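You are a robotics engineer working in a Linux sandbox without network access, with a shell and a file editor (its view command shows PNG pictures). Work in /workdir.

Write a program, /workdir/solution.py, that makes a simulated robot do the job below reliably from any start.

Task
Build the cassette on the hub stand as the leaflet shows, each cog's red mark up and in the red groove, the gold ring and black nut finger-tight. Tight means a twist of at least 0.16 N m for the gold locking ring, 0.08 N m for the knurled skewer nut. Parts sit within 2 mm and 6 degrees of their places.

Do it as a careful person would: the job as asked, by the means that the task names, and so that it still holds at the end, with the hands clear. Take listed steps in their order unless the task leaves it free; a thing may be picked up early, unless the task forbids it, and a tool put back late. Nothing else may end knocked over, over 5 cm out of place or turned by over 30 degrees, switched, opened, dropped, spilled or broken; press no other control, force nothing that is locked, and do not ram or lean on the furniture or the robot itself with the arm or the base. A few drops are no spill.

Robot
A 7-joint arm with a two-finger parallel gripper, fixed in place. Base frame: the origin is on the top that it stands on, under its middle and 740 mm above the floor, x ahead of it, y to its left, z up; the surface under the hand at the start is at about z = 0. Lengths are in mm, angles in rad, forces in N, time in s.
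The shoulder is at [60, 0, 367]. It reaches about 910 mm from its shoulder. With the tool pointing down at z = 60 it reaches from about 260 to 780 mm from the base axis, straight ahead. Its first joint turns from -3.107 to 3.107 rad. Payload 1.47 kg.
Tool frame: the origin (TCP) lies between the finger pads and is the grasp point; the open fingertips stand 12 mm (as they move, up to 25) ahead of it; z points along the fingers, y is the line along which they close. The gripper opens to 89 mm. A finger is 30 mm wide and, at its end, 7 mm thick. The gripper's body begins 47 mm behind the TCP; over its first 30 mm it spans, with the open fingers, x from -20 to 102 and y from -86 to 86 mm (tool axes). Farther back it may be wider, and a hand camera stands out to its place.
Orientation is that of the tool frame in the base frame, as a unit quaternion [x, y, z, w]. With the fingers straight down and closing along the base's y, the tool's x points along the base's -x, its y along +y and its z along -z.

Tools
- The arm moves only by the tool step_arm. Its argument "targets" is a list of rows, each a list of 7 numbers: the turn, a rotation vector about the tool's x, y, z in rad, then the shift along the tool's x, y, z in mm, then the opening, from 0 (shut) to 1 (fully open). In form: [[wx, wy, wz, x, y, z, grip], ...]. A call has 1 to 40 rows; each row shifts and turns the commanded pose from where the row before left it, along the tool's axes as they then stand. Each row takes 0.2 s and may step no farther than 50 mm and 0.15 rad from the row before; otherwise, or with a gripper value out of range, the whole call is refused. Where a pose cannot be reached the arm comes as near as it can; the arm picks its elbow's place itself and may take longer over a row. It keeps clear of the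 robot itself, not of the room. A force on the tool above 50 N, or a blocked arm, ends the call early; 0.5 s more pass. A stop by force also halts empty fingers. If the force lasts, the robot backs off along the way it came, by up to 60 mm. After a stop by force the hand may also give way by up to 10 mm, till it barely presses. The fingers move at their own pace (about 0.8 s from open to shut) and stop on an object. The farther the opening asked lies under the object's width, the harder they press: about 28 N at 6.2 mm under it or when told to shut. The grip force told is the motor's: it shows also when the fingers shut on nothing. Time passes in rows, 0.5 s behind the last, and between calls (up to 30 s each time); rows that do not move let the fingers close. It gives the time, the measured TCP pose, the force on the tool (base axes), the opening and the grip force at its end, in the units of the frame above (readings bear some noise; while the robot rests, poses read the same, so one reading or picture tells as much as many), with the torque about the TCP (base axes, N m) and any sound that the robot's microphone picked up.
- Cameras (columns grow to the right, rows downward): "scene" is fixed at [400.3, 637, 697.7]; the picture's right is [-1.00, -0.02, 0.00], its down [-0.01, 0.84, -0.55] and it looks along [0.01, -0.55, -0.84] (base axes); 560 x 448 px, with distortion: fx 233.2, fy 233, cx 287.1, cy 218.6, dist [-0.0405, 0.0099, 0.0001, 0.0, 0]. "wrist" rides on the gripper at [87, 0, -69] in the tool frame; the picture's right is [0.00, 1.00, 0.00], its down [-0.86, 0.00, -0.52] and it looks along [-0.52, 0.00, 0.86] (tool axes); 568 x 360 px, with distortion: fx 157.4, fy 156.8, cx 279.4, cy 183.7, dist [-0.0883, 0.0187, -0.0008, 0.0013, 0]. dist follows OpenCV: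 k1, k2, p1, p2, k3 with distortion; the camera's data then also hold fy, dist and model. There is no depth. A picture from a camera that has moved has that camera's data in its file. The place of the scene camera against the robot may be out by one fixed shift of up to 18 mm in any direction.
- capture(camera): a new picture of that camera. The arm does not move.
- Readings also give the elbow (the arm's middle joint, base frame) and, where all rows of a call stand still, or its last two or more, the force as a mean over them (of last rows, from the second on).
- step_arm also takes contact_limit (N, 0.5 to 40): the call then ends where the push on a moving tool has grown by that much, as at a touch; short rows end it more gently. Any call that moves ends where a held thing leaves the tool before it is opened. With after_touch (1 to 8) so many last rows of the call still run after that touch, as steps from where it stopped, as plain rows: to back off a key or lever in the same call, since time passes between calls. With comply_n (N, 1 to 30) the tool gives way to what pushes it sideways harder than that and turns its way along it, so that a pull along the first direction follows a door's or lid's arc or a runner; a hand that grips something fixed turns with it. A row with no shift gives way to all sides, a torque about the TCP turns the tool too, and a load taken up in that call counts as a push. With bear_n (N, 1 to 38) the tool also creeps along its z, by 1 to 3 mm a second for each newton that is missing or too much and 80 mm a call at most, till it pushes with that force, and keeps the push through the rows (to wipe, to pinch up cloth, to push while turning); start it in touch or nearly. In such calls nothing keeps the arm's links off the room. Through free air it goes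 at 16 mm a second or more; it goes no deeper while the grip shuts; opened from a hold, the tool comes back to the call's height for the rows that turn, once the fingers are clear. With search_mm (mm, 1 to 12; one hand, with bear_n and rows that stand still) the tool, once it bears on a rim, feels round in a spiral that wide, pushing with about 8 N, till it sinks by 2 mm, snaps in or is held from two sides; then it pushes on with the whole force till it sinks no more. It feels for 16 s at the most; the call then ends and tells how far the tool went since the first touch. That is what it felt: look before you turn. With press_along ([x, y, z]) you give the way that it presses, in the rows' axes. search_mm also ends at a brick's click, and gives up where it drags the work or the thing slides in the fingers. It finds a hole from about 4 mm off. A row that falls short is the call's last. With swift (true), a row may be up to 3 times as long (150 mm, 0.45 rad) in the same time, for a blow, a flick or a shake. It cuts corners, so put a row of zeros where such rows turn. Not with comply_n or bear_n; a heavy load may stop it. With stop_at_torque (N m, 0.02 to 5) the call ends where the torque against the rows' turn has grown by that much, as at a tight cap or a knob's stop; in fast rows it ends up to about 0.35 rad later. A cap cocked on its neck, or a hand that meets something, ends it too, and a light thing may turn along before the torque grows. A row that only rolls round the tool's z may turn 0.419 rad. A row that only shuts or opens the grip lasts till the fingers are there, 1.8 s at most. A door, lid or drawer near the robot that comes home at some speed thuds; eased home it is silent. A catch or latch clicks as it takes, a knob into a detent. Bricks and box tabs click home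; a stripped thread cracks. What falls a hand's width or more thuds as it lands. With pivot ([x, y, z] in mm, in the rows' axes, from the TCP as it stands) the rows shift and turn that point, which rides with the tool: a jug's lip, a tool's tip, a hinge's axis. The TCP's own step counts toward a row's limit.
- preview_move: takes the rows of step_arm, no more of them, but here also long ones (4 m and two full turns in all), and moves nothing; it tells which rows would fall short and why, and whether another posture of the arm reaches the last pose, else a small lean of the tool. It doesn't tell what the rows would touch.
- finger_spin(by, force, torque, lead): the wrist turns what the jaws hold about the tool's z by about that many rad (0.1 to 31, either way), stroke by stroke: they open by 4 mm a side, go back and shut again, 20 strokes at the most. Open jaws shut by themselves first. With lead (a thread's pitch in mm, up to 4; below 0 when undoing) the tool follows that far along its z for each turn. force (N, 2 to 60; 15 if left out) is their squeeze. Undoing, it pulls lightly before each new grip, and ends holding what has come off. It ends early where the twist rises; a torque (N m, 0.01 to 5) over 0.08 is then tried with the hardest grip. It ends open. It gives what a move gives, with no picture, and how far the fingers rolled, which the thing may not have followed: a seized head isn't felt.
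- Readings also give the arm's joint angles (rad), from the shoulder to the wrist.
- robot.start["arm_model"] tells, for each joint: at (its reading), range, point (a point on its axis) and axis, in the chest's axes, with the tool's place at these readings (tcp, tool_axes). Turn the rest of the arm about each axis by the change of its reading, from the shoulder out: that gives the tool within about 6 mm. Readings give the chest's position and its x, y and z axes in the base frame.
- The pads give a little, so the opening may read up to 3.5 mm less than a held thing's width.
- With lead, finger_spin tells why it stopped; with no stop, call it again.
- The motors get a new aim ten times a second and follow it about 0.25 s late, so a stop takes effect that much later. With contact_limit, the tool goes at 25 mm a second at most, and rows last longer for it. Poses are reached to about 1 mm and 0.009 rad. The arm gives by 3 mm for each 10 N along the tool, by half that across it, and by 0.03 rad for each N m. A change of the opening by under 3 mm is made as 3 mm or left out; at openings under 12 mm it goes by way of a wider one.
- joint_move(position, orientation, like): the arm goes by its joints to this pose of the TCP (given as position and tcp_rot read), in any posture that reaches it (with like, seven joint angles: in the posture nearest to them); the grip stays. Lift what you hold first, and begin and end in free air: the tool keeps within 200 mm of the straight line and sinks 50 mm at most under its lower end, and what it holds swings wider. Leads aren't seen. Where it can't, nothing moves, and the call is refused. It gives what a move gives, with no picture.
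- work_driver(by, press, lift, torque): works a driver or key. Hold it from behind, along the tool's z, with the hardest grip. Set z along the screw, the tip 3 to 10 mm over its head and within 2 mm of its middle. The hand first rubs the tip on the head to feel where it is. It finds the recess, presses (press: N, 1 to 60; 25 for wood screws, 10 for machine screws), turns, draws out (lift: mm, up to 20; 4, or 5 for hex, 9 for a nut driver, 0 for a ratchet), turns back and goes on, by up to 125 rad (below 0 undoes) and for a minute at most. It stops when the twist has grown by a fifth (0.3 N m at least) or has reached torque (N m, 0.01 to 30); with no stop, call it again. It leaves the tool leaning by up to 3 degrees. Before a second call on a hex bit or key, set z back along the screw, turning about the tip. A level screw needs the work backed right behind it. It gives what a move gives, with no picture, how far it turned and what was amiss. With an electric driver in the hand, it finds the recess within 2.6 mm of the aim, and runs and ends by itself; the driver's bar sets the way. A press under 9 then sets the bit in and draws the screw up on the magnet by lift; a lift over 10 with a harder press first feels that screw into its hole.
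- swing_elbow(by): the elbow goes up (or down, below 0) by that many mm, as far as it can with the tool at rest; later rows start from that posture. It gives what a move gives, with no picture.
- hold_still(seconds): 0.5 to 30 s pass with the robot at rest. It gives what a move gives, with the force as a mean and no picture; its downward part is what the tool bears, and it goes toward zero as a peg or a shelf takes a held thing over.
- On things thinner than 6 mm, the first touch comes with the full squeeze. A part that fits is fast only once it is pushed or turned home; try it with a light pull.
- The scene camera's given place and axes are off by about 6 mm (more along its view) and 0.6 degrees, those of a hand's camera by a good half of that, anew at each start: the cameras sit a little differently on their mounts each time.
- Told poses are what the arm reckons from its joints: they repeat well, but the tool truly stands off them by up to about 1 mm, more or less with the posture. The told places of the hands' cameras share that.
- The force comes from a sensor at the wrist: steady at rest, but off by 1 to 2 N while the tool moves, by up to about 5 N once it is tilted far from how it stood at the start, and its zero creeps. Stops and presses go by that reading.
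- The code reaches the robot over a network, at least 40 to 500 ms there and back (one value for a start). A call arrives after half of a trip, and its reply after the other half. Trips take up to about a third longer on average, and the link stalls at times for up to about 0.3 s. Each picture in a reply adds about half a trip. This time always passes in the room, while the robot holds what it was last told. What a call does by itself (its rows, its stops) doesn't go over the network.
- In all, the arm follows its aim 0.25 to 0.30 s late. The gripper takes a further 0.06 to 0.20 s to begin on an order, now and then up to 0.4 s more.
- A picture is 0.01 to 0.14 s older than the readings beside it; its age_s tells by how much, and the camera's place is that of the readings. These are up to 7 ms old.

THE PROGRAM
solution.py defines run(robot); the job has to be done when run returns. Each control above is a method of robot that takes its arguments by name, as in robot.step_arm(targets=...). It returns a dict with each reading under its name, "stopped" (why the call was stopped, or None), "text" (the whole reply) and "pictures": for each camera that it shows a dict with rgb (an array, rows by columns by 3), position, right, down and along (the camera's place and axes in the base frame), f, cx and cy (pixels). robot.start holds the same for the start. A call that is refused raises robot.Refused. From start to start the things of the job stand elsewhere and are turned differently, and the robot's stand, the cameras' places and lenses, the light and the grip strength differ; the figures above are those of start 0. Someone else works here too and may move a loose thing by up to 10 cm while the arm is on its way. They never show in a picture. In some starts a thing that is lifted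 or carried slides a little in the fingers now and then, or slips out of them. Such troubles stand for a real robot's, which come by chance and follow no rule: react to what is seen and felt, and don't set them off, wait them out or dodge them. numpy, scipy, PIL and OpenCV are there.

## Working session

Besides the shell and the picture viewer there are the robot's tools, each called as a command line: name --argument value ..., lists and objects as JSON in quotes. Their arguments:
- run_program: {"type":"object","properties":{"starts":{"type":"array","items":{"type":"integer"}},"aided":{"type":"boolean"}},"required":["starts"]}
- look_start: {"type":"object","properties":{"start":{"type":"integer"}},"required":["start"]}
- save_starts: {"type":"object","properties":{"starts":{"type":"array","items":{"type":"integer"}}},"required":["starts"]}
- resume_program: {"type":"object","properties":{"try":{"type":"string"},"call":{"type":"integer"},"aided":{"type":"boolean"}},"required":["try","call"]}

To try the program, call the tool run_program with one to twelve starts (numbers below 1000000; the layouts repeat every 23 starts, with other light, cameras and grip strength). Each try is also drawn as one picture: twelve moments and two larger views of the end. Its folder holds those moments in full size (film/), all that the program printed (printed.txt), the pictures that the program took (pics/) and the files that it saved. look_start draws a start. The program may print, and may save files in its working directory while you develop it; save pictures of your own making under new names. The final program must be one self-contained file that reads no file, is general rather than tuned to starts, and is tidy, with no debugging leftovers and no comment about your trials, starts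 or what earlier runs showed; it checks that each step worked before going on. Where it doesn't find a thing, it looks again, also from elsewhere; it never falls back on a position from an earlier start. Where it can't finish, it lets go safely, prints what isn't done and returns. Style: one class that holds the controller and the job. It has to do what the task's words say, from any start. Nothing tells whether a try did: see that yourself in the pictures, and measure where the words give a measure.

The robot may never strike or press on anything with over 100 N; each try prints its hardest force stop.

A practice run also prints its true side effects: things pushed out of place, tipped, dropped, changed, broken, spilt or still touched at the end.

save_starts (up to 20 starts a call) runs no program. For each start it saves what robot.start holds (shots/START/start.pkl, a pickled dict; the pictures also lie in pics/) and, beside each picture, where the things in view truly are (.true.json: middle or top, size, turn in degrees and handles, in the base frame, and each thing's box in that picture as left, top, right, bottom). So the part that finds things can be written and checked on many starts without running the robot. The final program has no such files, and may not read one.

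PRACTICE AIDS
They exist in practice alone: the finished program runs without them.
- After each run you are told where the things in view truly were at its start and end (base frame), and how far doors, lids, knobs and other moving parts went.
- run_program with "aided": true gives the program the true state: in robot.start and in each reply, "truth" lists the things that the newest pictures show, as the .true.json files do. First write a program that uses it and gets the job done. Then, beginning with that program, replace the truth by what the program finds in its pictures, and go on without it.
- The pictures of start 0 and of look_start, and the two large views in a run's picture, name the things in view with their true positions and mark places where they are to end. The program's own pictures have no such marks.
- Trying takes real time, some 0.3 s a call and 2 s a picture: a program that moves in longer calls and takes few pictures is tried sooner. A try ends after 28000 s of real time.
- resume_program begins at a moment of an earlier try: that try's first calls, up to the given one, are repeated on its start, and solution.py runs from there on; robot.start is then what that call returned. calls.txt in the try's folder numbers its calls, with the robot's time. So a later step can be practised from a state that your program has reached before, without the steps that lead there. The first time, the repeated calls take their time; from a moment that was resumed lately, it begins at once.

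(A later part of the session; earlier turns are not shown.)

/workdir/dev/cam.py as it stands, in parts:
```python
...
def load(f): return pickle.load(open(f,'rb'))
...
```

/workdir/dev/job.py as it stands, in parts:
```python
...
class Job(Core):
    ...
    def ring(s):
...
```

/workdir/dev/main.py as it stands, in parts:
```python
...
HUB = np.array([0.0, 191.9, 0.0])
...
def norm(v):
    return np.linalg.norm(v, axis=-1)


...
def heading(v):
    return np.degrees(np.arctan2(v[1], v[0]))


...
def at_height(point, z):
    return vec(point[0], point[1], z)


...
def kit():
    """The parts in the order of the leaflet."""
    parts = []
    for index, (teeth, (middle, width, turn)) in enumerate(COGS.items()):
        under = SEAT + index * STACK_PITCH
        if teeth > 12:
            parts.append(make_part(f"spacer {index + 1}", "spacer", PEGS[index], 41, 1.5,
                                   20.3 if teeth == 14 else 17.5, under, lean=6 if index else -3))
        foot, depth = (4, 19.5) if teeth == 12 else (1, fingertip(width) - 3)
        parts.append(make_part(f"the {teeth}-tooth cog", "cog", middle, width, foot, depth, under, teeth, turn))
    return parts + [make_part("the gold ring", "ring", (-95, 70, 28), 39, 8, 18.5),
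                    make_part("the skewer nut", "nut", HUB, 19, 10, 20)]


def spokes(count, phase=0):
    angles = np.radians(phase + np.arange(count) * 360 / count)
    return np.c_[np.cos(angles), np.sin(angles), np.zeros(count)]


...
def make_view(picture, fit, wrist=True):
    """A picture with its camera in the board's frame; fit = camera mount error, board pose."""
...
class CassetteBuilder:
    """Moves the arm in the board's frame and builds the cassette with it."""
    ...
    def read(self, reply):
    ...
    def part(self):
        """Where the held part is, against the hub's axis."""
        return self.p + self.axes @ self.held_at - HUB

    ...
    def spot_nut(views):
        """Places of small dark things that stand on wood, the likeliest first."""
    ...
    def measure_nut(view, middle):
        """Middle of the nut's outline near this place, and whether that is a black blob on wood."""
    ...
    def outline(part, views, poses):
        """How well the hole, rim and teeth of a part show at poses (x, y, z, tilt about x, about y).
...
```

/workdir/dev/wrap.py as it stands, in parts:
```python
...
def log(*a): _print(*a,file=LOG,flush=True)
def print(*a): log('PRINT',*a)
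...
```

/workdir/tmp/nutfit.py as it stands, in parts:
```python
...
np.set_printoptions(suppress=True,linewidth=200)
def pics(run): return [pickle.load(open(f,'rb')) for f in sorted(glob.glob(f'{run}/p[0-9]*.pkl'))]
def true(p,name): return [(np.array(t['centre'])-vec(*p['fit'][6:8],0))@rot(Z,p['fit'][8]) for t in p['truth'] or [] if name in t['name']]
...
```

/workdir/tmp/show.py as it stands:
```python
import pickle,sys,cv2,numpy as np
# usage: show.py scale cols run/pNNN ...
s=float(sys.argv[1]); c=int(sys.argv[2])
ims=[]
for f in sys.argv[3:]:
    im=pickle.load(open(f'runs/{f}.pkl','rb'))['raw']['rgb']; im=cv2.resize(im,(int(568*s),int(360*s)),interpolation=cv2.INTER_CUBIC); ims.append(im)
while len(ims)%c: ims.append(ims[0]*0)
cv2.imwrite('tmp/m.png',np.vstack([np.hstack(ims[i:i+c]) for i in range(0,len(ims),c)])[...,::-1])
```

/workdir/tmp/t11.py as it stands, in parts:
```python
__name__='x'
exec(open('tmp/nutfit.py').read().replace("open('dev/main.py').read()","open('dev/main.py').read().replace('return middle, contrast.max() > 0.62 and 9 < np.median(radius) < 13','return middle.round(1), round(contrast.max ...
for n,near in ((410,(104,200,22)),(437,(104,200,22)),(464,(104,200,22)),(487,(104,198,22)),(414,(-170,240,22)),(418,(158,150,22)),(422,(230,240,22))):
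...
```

```bash
cd /workdir && cat > tmp/st.py <<'E'
exec(open('dev/main.py').read())
import pickle,glob,sys,re
np.set_printoptions(suppress=True,linewidth=200)
def states(run):
    f=open(f'runs/{run}/states.pkl','rb'); D={}
    while True:
        try: d=pickle.load(f)
        except EOFError: return D
        D[d['n']]={k:d[k] for k in('p','axes','gap','aim','joints')}
if __name__=='__main__':
  for r in sorted(glob.glob('runs/035_*'))+['runs/034_start110','runs/031_start109']:
    D=states(r[5:]); T=open(r+'/log.txt').read().split('== the skewer')[1]
    for l in T.split('\n'):
        if re.match(r'\d+ \d+s (locate_nut|reach_over|take/feel) ',l):
            d=D[int(l.split()[0])]; ring=(at_height(HUB,130)+spokes(360)*66.5-d['p'])@d['axes']
            near=ring[abs(ring[:,0])<20]; k=norm(ring[:,:2]).argmin()
            print(r[-3:],l.split()[2],'STOP' if 'STOP' in l else '',d['p'].round(),d['gap'],'yaw',round(heading(d['axes'][:,0])),'nearest',ring[k].round(),'in strip',near[abs(near[:,1]).argmin()].round() if len(near) else '')
E
python tmp/st.py | awk '{k=$1 $2 $3; if(k!=p)print; p=k}'; ls runs/035_start112/film | head -20
```

```text
112 locate_nut STOP [-40.  67.  96.] 88.5 yaw -10 nearest [  8. -64. -34.] in strip [ 17. -63. -34.]
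112 locate_nut  [-37.  64.  92.] 88.9 yaw -10 nearest [  8. -66. -36.] in strip [ 14. -66. -36.]
112 reach_over STOP [-41.  72.  91.] 30.0 yaw -10 nearest [  9. -59. -40.] in strip [ 20. -59. -40.]
112 locate_nut STOP [-41.  70.  98.] 88.9 yaw -20 nearest [ -1. -62. -31.] in strip [ -4. -62. -31.]
113 locate_nut  [115. 118.  87.] 88.8 yaw 0 nearest [-59. -38. -43.] in strip 
113 reach_over  [113. 120.  63.] 30.4 yaw 0 nearest [-57. -36. -67.] in strip 
113 take/feel  [114. 120.  42.] 30.4 yaw 0 nearest [-57. -37. -88.] in strip 
114 locate_nut  [105. 140.  87.] 88.9 yaw -20 nearest [-54.  -6. -38.] in strip 
114 reach_over  [107. 146.  64.] 29.7 yaw -10 nearest [-56. -12. -60.] in strip 
114 take/feel  [107. 146.  42.] 29.7 yaw -10 nearest [-58. -13. -83.] in strip 
115 locate_nut  [-106.  221.   87.] 88.9 yaw 160 nearest [-50.   4. -36.] in strip 
115 reach_over  [-109.  231.   64.] 29.6 yaw 170 nearest [-55.  -9. -60.] in strip 
115 take/feel  [-108.  231.   42.] 29.6 yaw 170 nearest [-56.  -9. -82.] in strip 
116 locate_nut STOP [106. 261. 101.] 88.7 yaw -60 nearest [  3.  60. -28.] in strip [  7.  60. -28.]
117 locate_nut  [35. 54. 88.] 88.7 yaw 0 nearest [-19. -73. -43.] in strip [-20. -73. -43.]
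117 reach_over  [32. 56. 64.] 29.4 yaw 0 nearest [-16. -72. -66.] in strip [-20. -71. -66.]
117 take/feel  [31. 55. 42.] 29.4 yaw 0 nearest [-16. -72. -88.] in strip [-19. -71. -88.]
118 locate_nut  [ 80. -52.  75.] 88.8 yaw 90 nearest [180. -60. -55.] in strip 
118 locate_nut  [-196.  273.   87.] 88.8 yaw -90 nearest [  55. -135.  -44.] in strip [  20. -171.  -44.]
118 reach_over  [-194.  276.   64.] 30.0 yaw -90 nearest [  58. -132.  -66.] in strip [  20. -175.  -66.]
118 take/feel  [-194.  275.   42.] 30.0 yaw -90 nearest [  57. -132.  -88.] in strip [  20. -174.  -88.]
118 locate_nut  [137. -56.  77.] 88.8 yaw 0 nearest [-105. -190.  -54.] in strip 
118 locate_nut  [135. -55.  73.] 88.8 yaw 0 nearest [-102. -189.  -57.] in strip 
118 reach_over  [146. -60.  52.] 30.4 yaw 0 nearest [-113. -194.  -78.] in strip 
118 take/feel  [146. -60.  29.] 30.4 yaw 0 nearest [-113. -195. -100.] in strip 
119 locate_nut  [-23.  72.  87.] 88.4 yaw -100 nearest [-55.  -1. -43.] in strip 
119 reach_over  [-23.  71.  64.] 29.6 yaw -60 nearest [-43. -37. -65.] in strip 
119 take/feel  [-23.  71.  43.] 29.6 yaw -60 nearest [-43. -37. -87.] in strip 
120 locate_nut  [118.  88.  87.] 88.8 yaw 0 nearest [-68. -60. -42.] in strip 
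120 reach_over  [119.  91.  65.] 29.9 yaw 0 nearest [-69. -58. -65.] in strip 
120 take/feel  [120.  91.  42.] 29.9 yaw 0 nearest [-69. -58. -88.] in strip 
121 locate_nut  [ 84. -50.  75.] 88.9 yaw 90 nearest [179. -63. -54.] in strip 
121 reach_over  [ 93. -53.  53.] 30.4 yaw -80 nearest [-192.   36.  -77.] in strip 
121 take/feel  [ 91. -54.  29.] 30.4 yaw -80 nearest [-192.   35. -101.] in strip 
122 locate_nut  [140. 160.  87.] 88.7 yaw 0 nearest [-75. -17. -43.] in strip 
122 reach_over  [142. 162.  64.] 30.1 yaw 0 nearest [-77. -16. -66.] in strip 
122 take/feel  [143. 162.  42.] 30.1 yaw 0 nearest [-78. -16. -88.] in strip 
123 locate_nut  [118. 134.  87.] 88.3 yaw 0 nearest [-58. -29. -43.] in strip 
123 reach_over  [122. 137.  64.] 30.1 yaw 0 nearest [-61. -27. -66.] in strip 
123 take/feel  [122. 137.  42.] 30.1 yaw 0 nearest [-62. -28. -88.] in strip 
110 locate_nut  [33. 87. 87.] 88.8 yaw -70 nearest [-50.  -2. -36.] in strip 
110 reach_over  [34. 87. 63.] 30.0 yaw -70 nearest [-54.  -2. -59.] in strip 
110 take/feel  [34. 87. 42.] 30.0 yaw -70 nearest [-57.  -2. -80.] in strip 
109 locate_nut  [109. 200.  87.] 88.7 yaw 0 nearest [-51.   4. -33.] in strip 
109 locate_nut  [-171.  242.   88.] 88.7 yaw -60 nearest [ 84. -77. -34.] in strip 
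109 locate_nut  [158. 150.  87.] 88.7 yaw 20 nearest [-80. -55. -43.] in strip 
109 locate_nut  [230. 245.  87.] 88.7 yaw -90 nearest [ 38. 165. -43.] in strip [ 20. 172. -43.]
109 locate_nut  [108. 200.  87.] 88.7 yaw 0 nearest [-50.   4. -33.] in strip 
109 locate_nut  [221. 245.  86.] 88.7 yaw -90 nearest [ 38. 157. -43.] in strip [ 19. 164. -43.]
109 locate_nut  [-185.  275.   87.] 88.7 yaw -90 nearest [  57. -124.  -44.] in strip [  20. -166.  -44.]
109 locate_nut  [-171.  242.   87.] 88.7 yaw -60 nearest [ 84. -78. -35.] in strip 
109 locate_nut  [109. 200.  87.] 88.7 yaw 0 nearest [-50.   3. -33.] in strip 
109 locate_nut  [-185.  275.   87.] 88.7 yaw -90 nearest [  56. -124.  -43.] in strip [  20. -164.  -43.]
109 locate_nut  [228. 245.  88.] 88.7 yaw -90 nearest [ 38. 164. -42.] in strip [ 19. 171. -42.]
109 locate_nut  [109. 197.  87.] 88.7 yaw 0 nearest [-51.   2. -33.] in strip 
109 reach_over  [109. 206.  64.] 30.0 yaw 0 nearest [-55.   6. -55.] in strip 
109 take/feel  [109. 206.  42.] 30.0 yaw 0 nearest [-61.   6. -77.] in strip 
00_0s.png
01_40s.png
02_79s.png
03_128s.png
04_185s.png
05_262s.png
06_326s.png
07_455s.png
08_625s.png
09_776s.png
10_906s.png
11_1045s.png
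```

```bash
cd /workdir && cat > tmp/t10.py <<'E'
__name__='x'
exec(open('tmp/nutfit.py').read().replace("open('dev/main.py').read()","open('dev/main.py').read().replace('return middle, free and contrast.max() > 0.35 and 9 < np.median(radius) < 13','return middle.round(1), round(float(contrast.max()),2), round(float(np.median(radius)),1)')"))
for run in sys.argv[1:]:
  P=[(f,pickle.load(open(f,'rb'))) for f in sorted(glob.glob(run+'/p[0-9]*.pkl'))]
  P=[(f,p) for f,p in P if p['tag']=='the skewer nut']; F=[]; k=0
  for f,p in P[:int(14 if '118' in run else 4)]:
    v=make_view(p['raw'],p['fit'])
    if p['by']=='find':
        F.append(v)
        if len(F)==2: C=CassetteBuilder.spot_nut(F); print(run[-3:],f[-8:-4],C[:5,:2].astype(int).tolist()); F=[]; k=0
    if p['by']=='locate_nut': print('    ',f[-8:-4],*CassetteBuilder.measure_nut(v,C[k])); k+=1
E
python tmp/t10.py runs/035_* runs/034_*
```

```text
112 p427 [[-40, 68], [-176, 240], [172, 240], [230, 240], [-228, 240]]
113 p399 [[114, 118], [194, 240], [-196, 278], [-180, 240]]
     p402 [114.  120.1  22. ] 1.03 10.9
114 p398 [[102, 142], [172, 240], [-186, 280], [228, 240], [-196, 240]]
     p401 [105.3 145.7  22. ] 0.82 11.3
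115 p404 [[-104, 220], [230, 240], [174, 240], [-228, 240], [-176, 240]]
     p407 [-107.1  230.6   22. ] 1.07 11.0
116 p391 [[100, 268], [-190, 278]]
117 p407 [[34, 54], [-190, 278], [228, 240], [-174, 240]]
     p410 [31.2 55.3 22. ] 1.23 10.6
118 p392 [[80, -52], [-196, 278]]
     p395 [ 70.4 -42.6  10. ] 0.02 9.8
     p399 [-193.9  275.3   22. ] 0.46 11.0
118 p418 [[136, -56], [-184, 278], [230, 240], [172, 240], [-230, 240]]
     p422 [146.7 -60.1  10. ] 1.19 9.9
119 p438 [[-22, 72], [-192, 278], [-230, 240], [-174, 240], [174, 240]]
     p441 [-22.7  70.9  22. ] 1.12 10.7
120 p389 [[118, 88], [-182, 278], [172, 240], [228, 240]]
     p392 [119.2  90.9  22. ] 1.16 10.8
121 p397 [[84, -50], [-200, 278], [-230, 240], [228, 240], [-176, 240]]
     p400 [ 92.5 -53.3  10. ] 0.95 10.0
122 p449 [[140, 160], [178, 240], [-190, 278], [-230, 240], [-176, 240]]
     p452 [142.6 162.3  22. ] 1.13 10.6
123 p402 [[118, 134], [204, 240], [172, 240], [-176, 240], [-184, 280]]
     p405 [122.4 137.3  22. ] 1.16 10.7
110 p418 [[32, 90], [172, 240], [230, 240], [204, 240], [-176, 240]]
     p421 [32.3 89.5 22. ] 1.09 10.9
```

```bash
cd /workdir && cat > tmp/t12.py <<'E'
__name__='x'
exec(open('tmp/nutfit.py').read())
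N={16:'sixteen',18:'eighteen',21:'twenty one',24:'twenty four',28:'twenty eight',32:'thirty two'}
C={p.name:p for p in kit()}; B=CassetteBuilder
for run in sorted(glob.glob('runs/030_*'))+['runs/035_start122']:
    P=[p for p in pics(run) if p['by']=='locate']
    for i in range(0,len(P),3):
        Q=P[i:i+3]; part=C[Q[0]['tag']]
        if not part.racked or abs(Q[1]['p'][1]-min(part.home[1],250))>12 or abs(Q[1]['p'][0]-part.home[0])>45: continue
        V=[make_view(p['raw'],p['fit']) for p in Q]
        g=np.array(list(product(np.arange(-6,6.1,1),np.arange(-3,3.1,.5),(-1,0,1),(88,89,90,91,92),(0,))))+[*part.home,0,0]
        sc=B.outline(part,V,g)[0]; k=sc.argmax()
        T=[c for p in Q for c in true(p,N[part.teeth])]
        print(run[-3:],part.teeth,'home',sc[k].round(2),(g[k,:3]-part.home).round(1),[float(B.outline(part,[v],g[k:k+1])[0][0].round(1)) for v in V],'true off',(T[0]-part.home).round() if T else '')
E
python tmp/t12.py; grep -n "locate" runs/035_start122/log.txt | head -8 | cut -c1-60; python tmp/show.py 1 3 $(python - <<'E'
import pickle,glob
print(*[f[5:-4] for f in sorted(glob.glob('runs/035_start122/p[0-9]*.pkl')) if pickle.load(open(f,'rb'))['by']=='locate'][:3])
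E
)
```

```text
rt1 32 home 0.3 [ 0. -3.  1.] [0.4000000059604645, 0.10000000149011612, 0.4000000059604645] true off [-10.  29. -56.]
rt1 32 home 0.29 [-2. -3.  0.] [0.4000000059604645, 0.10000000149011612, 0.30000001192092896] true off [-10.  29. -56.]
rt1 28 home 0.39 [-1. -3.  0.] [0.30000001192092896, 0.4000000059604645, 0.4000000059604645] true off [ 23.  -1. -33.]
rt1 28 home 0.38 [-1.  -2.5  1. ] [0.30000001192092896, 0.4000000059604645, 0.4000000059604645] true off [ 23.  -1. -33.]
rt1 21 home 0.63 [ 3.  -0.5  1. ] [1.0, 0.4000000059604645, 0.5] true off [ 22. -37.  -2.]
rt1 21 home 0.67 [ 5.  -0.5  1. ] [1.0, 0.5, 0.5] true off [ 23. -36.  -2.]
t35 32 home 0.28 [ 0.  3. -1.] [0.30000001192092896, 0.0, 0.5] true off [ -2. -33.   6.]
t35 32 home 0.26 [ 1.   2.5 -1. ] [0.4000000059604645, 0.0, 0.4000000059604645] true off [ -1. -28.   9.]
t35 28 home 0.35 [-2.  3.  1.] [0.4000000059604645, 0.20000000298023224, 0.4000000059604645] true off [ -0. -32.   6.]
t35 28 home 0.45 [ 5. -1. -1.] [0.20000000298023224, 0.4000000059604645, 0.699999988079071] true off [ -4.  -2. -33.]
t35 24 home 1.05 [-1.  -0.5 -1. ] [1.2999999523162842, 1.0, 0.800000011920929] true off [-0. -0. -0.]
t37 32 home 0.41 [-5. -3.  0.] [0.5, 0.5, 0.30000001192092896] true off [ -1.  57. -61.]
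t37 32 home 0.4 [-5. -3.  1.] [0.5, 0.5, 0.30000001192092896] true off [ -1.  57. -61.]
t37 28 home 0.37 [-3.  3.  1.] [0.5, 0.20000000298023224, 0.4000000059604645] true off [ -1. -31.   6.]
t37 28 home 0.33 [1. 1. 1.] [0.5, 0.30000001192092896, 0.20000000298023224] true off [ -1. -27.   8.]
t37 21 home 0.44 [ 6.  -2.5 -1. ] [0.5, 0.30000001192092896, 0.6000000238418579] true off [ -2. -27.   6.]
t37 21 home 0.43 [4. 3. 0.] [0.5, 0.20000000298023224, 0.6000000238418579] true off [ -2. -26.   6.]
rt4 32 home 0.2 [-4.  3.  1.] [0.20000000298023224, 0.10000000149011612, 0.20000000298023224] true off [  1.  13. -51.]
rt4 32 home 0.21 [-4. -3. -1.] [0.5, 0.20000000298023224, 0.0] true off [  1.  13. -51.]
rt4 28 home 0.38 [-4.  3.  1.] [0.5, 0.20000000298023224, 0.4000000059604645] true off [ -1. -32.   6.]
rt4 28 home 0.41 [-4.  2.  1.] [0.5, 0.0, 0.699999988079071] true off [ -1.  -2. -33.]
rt4 24 home 0.67 [1.  1.5 1. ] [0.4000000059604645, 0.800000011920929, 0.800000011920929] true off [-1.  0. 16.]
rt5 32 home 0.22 [-5.  -0.5  1. ] [0.20000000298023224, 0.30000001192092896, 0.20000000298023224] true off [-35. -43.  -1.]
rt5 32 home 0.21 [ 4. -3. -1.] [0.30000001192092896, 0.10000000149011612, 0.20000000298023224] true off [-35. -43.  -1.]
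rt5 28 home 0.33 [0. 2. 1.] [0.4000000059604645, 0.30000001192092896, 0.30000001192092896] true off [ -2. -31.   6.]
rt5 28 home 0.42 [ 6.   1.5 -1. ] [0.30000001192092896, 0.4000000059604645, 0.6000000238418579] true off [ -3.  -1. -33.]
rt5 24 home 0.66 [ 0.  -2.5 -1. ] [1.0, 0.6000000238418579, 0.5] true off [-0. -1. -0.]
rt5 24 home 0.68 [ 0.  -2.5 -1. ] [1.0, 0.6000000238418579, 0.4000000059604645] true off [-0. -1. -0.]
rt7 32 home 1.38 [-1.   2.5 -1. ] [1.2999999523162842, 1.100000023841858, 1.7000000476837158] true off [-0.  1. -0.]
rt7 28 home 0.45 [0.  1.5 1. ] [0.4000000059604645, 0.4000000059604645, 0.6000000238418579] true off [ -3. -31.   6.]
rt7 28 home 0.48 [ 6. -1. -1.] [0.699999988079071, 0.4000000059604645, 0.30000001192092896] true off [ -1. -24.  10.]
rt7 24 home 0.42 [ 5.  0. -1.] [0.4000000059604645, 0.20000000298023224, 0.6000000238418579] true off [-33. -44.  -6.]
rt7 24 home 0.46 [-4.  -0.5  0. ] [0.6000000238418579, 0.30000001192092896, 0.5] true off [-33. -44.  -6.]
122 18 home 0.8 [3. 0. 0.] [0.8999999761581421, 0.699999988079071, 0.800000011920929] true off 
122 18 home 0.93 [ 0.  -0.5  0. ] [0.8999999761581421, 1.0, 1.0] true off 
231:210 536s locate P(-200.6 78.6 215.5) e(-0.6 0.6 0.5) F(-
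232:211 537s locate/grip P(-199.8 78.6 215.4) e(0.2 0.6 0.4)
233:213 541s locate P(-199.6 158.1 215.2) e(0.4 0.1 0.2) F(-
234:214 542s locate/grip P(-199.5 158.0 215.2) e(0.5 -0.0 0.
235:216 546s locate P(-199.8 157.9 215.2) e(0.2 -0.1 0.2) F(
236:217 547s locate/grip P(-199.7 157.9 215.2) e(0.3 -0.1 0.
237:219 551s locate P(-200.1 157.7 240.2) e(-0.4 -0.2 0.2) F
241:224 566s locate P(-199.3 20.1 125.4) e(0.7 0.1 0.4) F(-0
```

View /workdir/tmp/m.png

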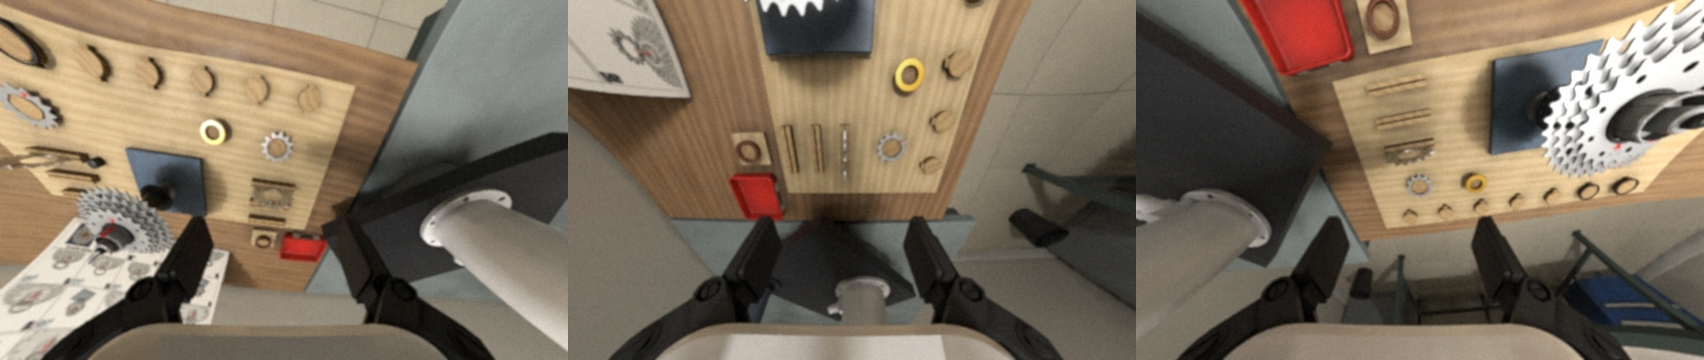

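```bash
cd /workdir; wc -l dev/main.py dev/wrap.py; sed -n 1,400p dev/main.py
```

```text
 1081 dev/main.py
   58 dev/wrap.py
 1139 total
"""Build a bicycle cassette on the hub stand.

All places are in the frame of the kit's board: the origin lies on the table under the
middle spacer peg, x runs along the row of pegs, y points to the hub and z is up.
Lengths are in mm and angles in degrees unless a name says otherwise.
"""
from contextlib import suppress
from itertools import product
from types import SimpleNamespace

import cv2
import numpy as np
from scipy.ndimage import gaussian_filter1d, map_coordinates
from scipy.optimize import least_squares
from scipy.spatial.transform import Rotation

X, Y, Z = np.eye(3)
FLAT = np.eye(3)
FULL_OPENING = 88.9
WRIST_END = 2.8

BOARD_TOP, STAND_TOP = 12.0, 20.0
PEGS = np.array([[x, 0.0, 23.5] for x in range(-234, 235, 78)])
HUB = np.array([0.0, 191.9, 0.0])
SEAT, RIM, SKEWER_TOP, CLEAR = 126.3, 163.0, 188.0, 240.0
LOOKOUT = np.array([0.0, 80.0, 260.0])
STACK_PITCH, THREAD_PITCH = 4.7, 1.0
RING_TORQUE, NUT_TORQUE = 0.16, 0.08
# teeth: middle of the cog in the kit, width, turn of its mark
COGS = {32: ((205, 252, 78.4), 133, -5), 28: ((-205, 252, 70), 117, -5),
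        24: ((205, 205, 62.3), 101, -5), 21: ((-205, 205, 56), 89, -5),
        18: ((-205, 158, 50.3), 77, -5), 16: ((205, 158, 46), 68.6, -5),
        14: ((200, 80, 21), 60, -25), 12: ((-200, 80, 24), 52, 40)}
# rounded boxes: x, y, half length, half width, rounding, top
FIXTURES = [(0, 122.5, 298, 153.5, 0, BOARD_TOP), (0, HUB[1], 70, 70, 0, STAND_TOP),
            (0, HUB[1], 0, 0, 67, 140), (0, HUB[1], 0, 0, 45, SKEWER_TOP),
            *((0, y + 200, 400, 0, 200, top) for y, top in ((285, 45), (320, 100), (360, 270))),
            (200, 80, 0, 0, 30, 26), (-200, 80, 0, 0, 26, 26), (-95, 70, 0, 0, 20, 30),
            *((x, 0, 0, 0, 21, 26) for x in PEGS[:, 0]),
            *((x, y, 42, 7, 0, 34) for x in (205, -205) for y in (158, 205, 252))]


def vec(*values):
    return np.array(values, float)


def norm(v):
    return np.linalg.norm(v, axis=-1)


def rot(axis, degrees):
    return Rotation.from_rotvec(np.radians(degrees) * np.array(axis) / norm(axis)).as_matrix()


def rotvec(matrix):
    return Rotation.from_matrix(matrix).as_rotvec()


def heading(v):
    return np.degrees(np.arctan2(v[1], v[0]))


def wrap(degrees):
    return (degrees + 180) % 360 - 180


def down(yaw, pitch=0):
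    """Tool axes with the fingers down and the camera toward yaw; pitch 90 lays them level."""
    return rot(Z, yaw) @ rot(X, 180 - pitch)


def at_height(point, z):
    return vec(point[0], point[1], z)


def upright(turn):
    """Axes of a cog that stands in a rack with its mark to the front."""
    return rot(Y, turn) @ rot([0, -1, 1], 180)


def fingertip(gap):
    """How far the fingertips stand ahead of the tool's origin."""
    return np.interp(gap, (20, 41, 62, 89), (25.5, 24.2, 20.8, 12.5))


def box_distance(boxes, points):
    """Level distance from each rounded box to each point."""
    boxes = np.reshape(boxes, (-1,) + (1,) * (points.ndim - 1) + (6,))
    beyond = abs(points[..., :2] - boxes[..., :2]) - boxes[..., 2:4]
    return norm(np.maximum(beyond, 0)) + np.minimum(beyond.max(-1), 0) - boxes[..., 4]


def ground(places, radius=0):
    """Height of the hub's stand, the board or the table under things of this radius."""
    board, stand = box_distance(FIXTURES[:2], places) <= radius
    return np.where(stand, STAND_TOP, BOARD_TOP * board)


def make_part(name, kind, middle, width, foot, depth, under=0.0, teeth=0, turn=0.0, lean=0):
    """A part of the kit.

    The fingers grip it round its middle, which lies foot above its underside and depth ahead of
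    the tool's origin, with the tool leaning by lean. Under is the top of the cog fitted before it.
    """
    axes = upright(turn) if teeth > 14 else rot(Z, turn)
    return SimpleNamespace(name=name, kind=kind, middle=vec(*middle), axes=axes, home=vec(*middle), home_axes=axes,
                           width=width, foot=foot, depth=depth, under=under, teeth=teeth, lean=lean,
                           racked=teeth > 14, lost=kind == "nut")


def kit():
    """The parts in the order of the leaflet."""
    parts = []
    for index, (teeth, (middle, width, turn)) in enumerate(COGS.items()):
        under = SEAT + index * STACK_PITCH
        if teeth > 12:
            parts.append(make_part(f"spacer {index + 1}", "spacer", PEGS[index], 41, 1.5,
                                   20.3 if teeth == 14 else 17.5, under, lean=6 if index else -3))
        foot, depth = (4, 19.5) if teeth == 12 else (1, fingertip(width) - 3)
        parts.append(make_part(f"the {teeth}-tooth cog", "cog", middle, width, foot, depth, under, teeth, turn))
    return parts + [make_part("the gold ring", "ring", (-95, 70, 28), 39, 8, 18.5),
                    make_part("the skewer nut", "nut", HUB, 19, 10, 20)]


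def spokes(count, phase=0):
    angles = np.radians(phase + np.arange(count) * 360 / count)
    return np.c_[np.cos(angles), np.sin(angles), np.zeros(count)]


def grid(reach, step):
    """Level offsets on a square grid, shaped (n, 1, 3)."""
    line = np.arange(-reach, reach + 1e-6, step)
    return np.stack(np.meshgrid(line, line, [0.0]), -1).reshape(-1, 1, 3)


def make_view(picture, fit, wrist=True):
    """A picture with its camera in the board's frame; fit = camera mount error, board pose."""
    mount = fit[:6] * wrist
    axes = np.array([picture["right"], picture["down"], picture["along"]], float).T
    board = rot(Z, fit[8])
    place = picture["position"] + axes @ mount[:3] - vec(fit[6], fit[7], 0)
    return SimpleNamespace(
        rgb=picture["rgb"], wrist=wrist, at=place @ board, dist=picture["dist"],
        axes=board.T @ axes @ Rotation.from_rotvec(mount[3:]).as_matrix(),
        f=vec(picture["f"], picture["fy"]), c=vec(picture["cx"], picture["cy"]))


def project(view, points):
    q = (points - view.at) @ view.axes
    depth = np.maximum(q[..., 2], 1e-3)
    x, y = q[..., 0] / depth, q[..., 1] / depth
    k1, k2, p1, p2, k3 = view.dist
    r = x * x + y * y
    gain = 1 + r * (k1 + r * (k2 + r * k3))
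    return np.stack([x * gain + 2 * p1 * x * y + p2 * (r + 2 * x * x),
                     y * gain + 2 * p2 * x * y + p1 * (r + 2 * y * y)], -1) * view.f + view.c


def sample(image, view, points):
    pixels = np.clip(project(view, points), -1, 1000)
    return map_coordinates(image, [pixels[..., 1], pixels[..., 0]], order=1, mode="nearest")


def in_sight(view, points):
    """Which points lie in the picture and are not hidden by the gripper."""
    q = (points - view.at) @ view.axes
    u, v = np.moveaxis(project(view, points), -1, 0)
    rows, columns = view.rgb.shape[:2]
    seen = (q[..., 2] > 0.35 * norm(q)) & (u > 4) & (u < columns - 5) & (v > 4) & (v < rows - 5)
    if view.wrist:
        aside, below = abs(u - view.c[0]), v - view.c[1] - 20
        seen &= (below < 78) & ((below < 0) | (aside < 52) | (aside > 95 + below))
    return seen


def channel(view, index):
    return np.log(view.rgb[..., index].astype(np.float32) + 25)


def blur(image, sigma):
    return cv2.GaussianBlur(image, (0, 0), sigma)


def detail(image, sigma):
    return blur(image, sigma) - blur(image, 2.3 * sigma)


def tint(view):
    """Brightness and warmth of a picture as one complex image."""
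    return blur(channel(view, 1), 0.6) + 2j * blur(channel(view, 0) - channel(view, 2), 0.9)


def bench_places(step, height):
    """A grid of places this far above the board and the table round it."""
    x, y = np.meshgrid(np.arange(-340.0, 341, step), np.arange(-100.0, 309, step))
    places = np.stack([x, y, 0 * x], -1)
    places[..., 2] = height + ground(places, 7)
    return places


def best_places(places, score, least, apart):
    """Places where the score peaks, the best first."""
    score = score.astype(np.float32)
    peaks = (score > least) & (score == cv2.dilate(score, np.ones((apart, apart))))
    return places[peaks][np.argsort(-score[peaks])]


def band_mean(image, inner, outer):
    """Mean of the image over a ring around each pixel."""
    line = np.arange(-int(outer), int(outer) + 1)
    radius = np.hypot(*np.meshgrid(line, line))
    kernel = ((radius >= inner) & (radius <= outer)).astype(np.float32)
    return cv2.filter2D(image, -1, kernel / kernel.sum())


class CassetteBuilder:
    """Moves the arm in the board's frame and builds the cassette with it."""

    def __init__(self, robot):
        self.robot = robot
        self.model = robot.start.get("arm_model")
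        self.reply = robot.start
        self.set_frame(np.zeros(9))
        self.opening = min(self.gap, FULL_OPENING)
        self.held_at, self.held_axes = np.zeros(3), FLAT
        self.way_back = []
        self.first_view = None
        self.floor = 0.0
        self.left = kit()

    # ------------------------------------------------------------------ motion

    def set_frame(self, fit):
        self.fit = fit
        self.origin, self.board = vec(fit[6], fit[7], 0), rot(Z, fit[8])
        self.read(self.reply)
        self.aim = (self.p, self.axes)

    def read(self, reply):
        self.reply = reply
        self.p = (reply["position"] - self.origin) @ self.board
        self.axes = self.board.T @ Rotation.from_quat(reply["tcp_rot"]).as_matrix()
        self.force = vec(*reply.get("mean force", reply["force"])) @ self.board
        self.twist = reply["wrist_torque"][2]
        self.gap = reply["finger_gap"]
        self.joints = vec(*reply["joint angles"])

    def row(self, turn=(0, 0, 0), shift=(0, 0, 0)):
        return [*map(float, turn), *map(float, shift), self.opening / FULL_OPENING]

    def send(self, rows, **options):
        """Run rows; tell whether they ended early."""
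        for first in range(0, len(rows), 40):
            self.read(self.robot.step_arm(targets=rows[first:first + 40], **options))
            if self.reply["stopped"] or "out of reach" in self.reply["text"]:
                self.aim = (self.p, self.axes)
                return True
        return False

    def follow(self, legs, **options):
        """Go along legs (place, axes, mm per row); tell whether that ended early."""
        rows = []
        for place, axes, step in legs:
            start, start_axes = self.aim
            turn, shift = rotvec(start_axes.T @ axes), place - start
            count = max(1, int(np.ceil(max(norm(shift) / step, norm(turn) / 0.14) - 1e-6)))
            for k in range(count):
                now = start_axes @ Rotation.from_rotvec(turn * k / count).as_matrix()
                rows.append(self.row(turn / count, shift @ now / count))
            self.aim = (vec(*place), axes)
        return self.send(rows, **options)

    def glide(self, *legs):
        if self.follow(legs):
            raise RuntimeError(self.reply["stopped"] or "a place is out of reach")

    def feel(self, place, axes, step, limit):
        """Move until something is touched; tell whether it was."""
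        touched = self.follow([(place, axes, step)], contact_limit=limit)
        if touched and "left the tool" in self.reply["text"]:
            raise RuntimeError(self.reply["stopped"])
        return touched

    def arrive(self, *legs):
        """Glide to a pose in free air and take out any drift of the commanded pose."""
        self.glide(*legs)
        place, axes = self.aim
        if norm(self.p - place) > 1.3 or norm(rotvec(self.axes.T @ axes)) > 0.012:
            self.aim = (self.p, self.axes)
            self.glide((place, axes, 10))

    def grip(self, opening):
        self.opening = float(opening)
        self.send([self.row()])

    def forward(self, joints):
        """Tool pose and joint axes in the base frame for these joint angles."""
        turn, shift, lines = np.eye(3), vec(*self.reply["chest position"]), []
        for angle, zero, axis, point in zip(joints, *(self.model[k] for k in ("at", "axis", "point"))):
            lines.append((turn @ axis, turn @ point + shift))
            step = rot(axis, np.degrees(angle - zero))
            shift = shift + turn @ (point - step @ point)
            turn = turn @ step
        directions, points = np.swapaxes(lines, 0, 1)
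        return (turn @ self.model["tcp"] + shift, turn @ np.transpose(self.model["tool_axes"]),
                directions, points)

    def posture(self, place, axes):
        """Elbow-up joint angles for a pose."""
        place, axes = self.origin + self.board @ place, self.board @ axes
        bearing = heading(place - 250 * axes[:, 2] - 60 * X)
        if axes[2, 2] < -0.5:
            ideal = vec(np.radians(bearing), 0.1, 0, 2, 0, 1,
                        np.radians(wrap(bearing - heading(axes[:, 0]))))
        else:
            ideal = vec(np.radians(bearing), 0.9, 0, 1.56, 1.15, 1.9, 2.2)
        low, high = np.transpose(self.model["range"])
        joints = ideal
        for k in range(40):
            tip, tool, directions, points = self.forward(joints)
            error = np.r_[(place - tip) / 300, rotvec(axes @ tool.T)]
            jacobian = np.r_[np.cross(directions, tip - points).T / 300, directions.T]
            inverse = jacobian.T @ np.linalg.inv(jacobian @ jacobian.T + 1e-3 * np.eye(6))
            step = inverse @ error + 0.2 * (k < 25) * (np.eye(7) - inverse @ jacobian) @ (ideal - joints)
            joints = np.clip(joints + step / max(1, abs(step).max() / 0.3), low + 0.05, high - 0.05)
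        return joints

    def jump(self, place, axes):
        """Go to a pose by the joints, which also sets the elbow upright, or else in a straight line."""
        try:
            self.read(self.robot.joint_move(
                position=(self.origin + self.board @ place).tolist(),
                orientation=Rotation.from_matrix(self.board @ axes).as_quat().tolist(),
                like=self.posture(place, axes).tolist()))
        except self.robot.Refused:
            self.arrive((place, axes, 30))
        self.aim = (place, axes)
        if self.reply["stopped"]:
            self.aim = (self.p, self.axes)
            raise RuntimeError(self.reply["stopped"])

    # ------------------------------------------------------------------ vision

    def picture(self, camera="wrist"):
        return self.robot.capture(camera=camera)["pictures"][camera]

    def look(self):
        return make_view(self.picture(), self.fit)

    @staticmethod
    def spot_board(picture, wrist):
        """(score, x, y, yaw) of the row of spacers that has the blue stand beside it."""
        view = make_view(picture, np.zeros(9), wrist)
        places = (vec(300, 0, PEGS[0, 2]) + grid(800, 2)).reshape(801, 801, 3)
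        red = channel(view, 0)
        blueness = channel(view, 2) - red
        plan = sample(red, view, places)
        inside, band, outside = (band_mean(plan, *r) for r in ((0, 6.5), (8.5, 10.5), (12.5, 15.5)))
        ring = (np.minimum(inside, outside) - band) * in_sight(view, places)
        rings = best_places(places, ring, 0.11, 15)[:60]
        best = (0, 0, 0, 0)
        for first, second in np.argwhere(abs(norm(rings[:, None] - rings) - 156) < 9):
            for k in range(5):
                row = rings[first] + np.outer(np.arange(7) - k, rings[second] - rings[first]) / 2
                distance = norm(row[:, None] - rings)
                hit = distance.min(1) < 9
                if hit.sum() < 4:
                    continue
                along, middle = np.polyfit(PEGS[hit, 0], rings[distance.argmin(1)[hit]], 1)
                board = rot(Z, heading(along))
                stand = middle + (HUB + grid(55, 11)[:, 0]) @ board.T
                wood = np.median(sample(blueness, view, middle + (PEGS[:-1] * X + [39, 25, 0]) @ board.T))
                blue = np.mean((sample(blueness, view, stand) > wood + 0.3) & in_sight(view, stand))
                if blue > 0.1:
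                    best = max(best, (hit.sum() + 2 * blue, *middle[:2], heading(along)))
        return best

    @staticmethod
    def spot_disc(view, image, middle, radius, reach):
        """Middle of a level disc that is brighter in the image than what surrounds it."""
        rays = spokes(60)
        pixel = norm(middle - view.at) / view.f[0]
        tries = middle + grid(reach, 0.75)
        contrast = (sample(image, view, tries + rays * (radius - pixel))
                    - sample(image, view, tries + rays * (radius + pixel)))
        middle = tries[contrast.mean(1).argmax(), 0]
        across = np.linspace(-2.5, 2.5, 41) * pixel
        terms = np.c_[rays[:, :2], np.ones(60)]
        for _ in range(2):
            profile = sample(image, view, middle + rays[:, None] * (radius + across)[:, None])
            edge = -gaussian_filter1d(profile, 5, axis=1, order=1, mode="nearest")
            edge = np.maximum(edge - 0.6 * edge.max(1, keepdims=True), 0)
            strength = edge.sum(1) + 1e-9
            offset = edge @ across / strength
            weight = trust = np.minimum(strength / np.median(strength), 1)
            for _ in range(4):
                change = np.linalg.lstsq(terms * weight[:, None], offset * weight, rcond=None)[0]
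                weight = trust / np.hypot(1, (terms @ change - offset) * 4 / pixel)
            middle = middle + at_height(change, 0)
        return middle
```

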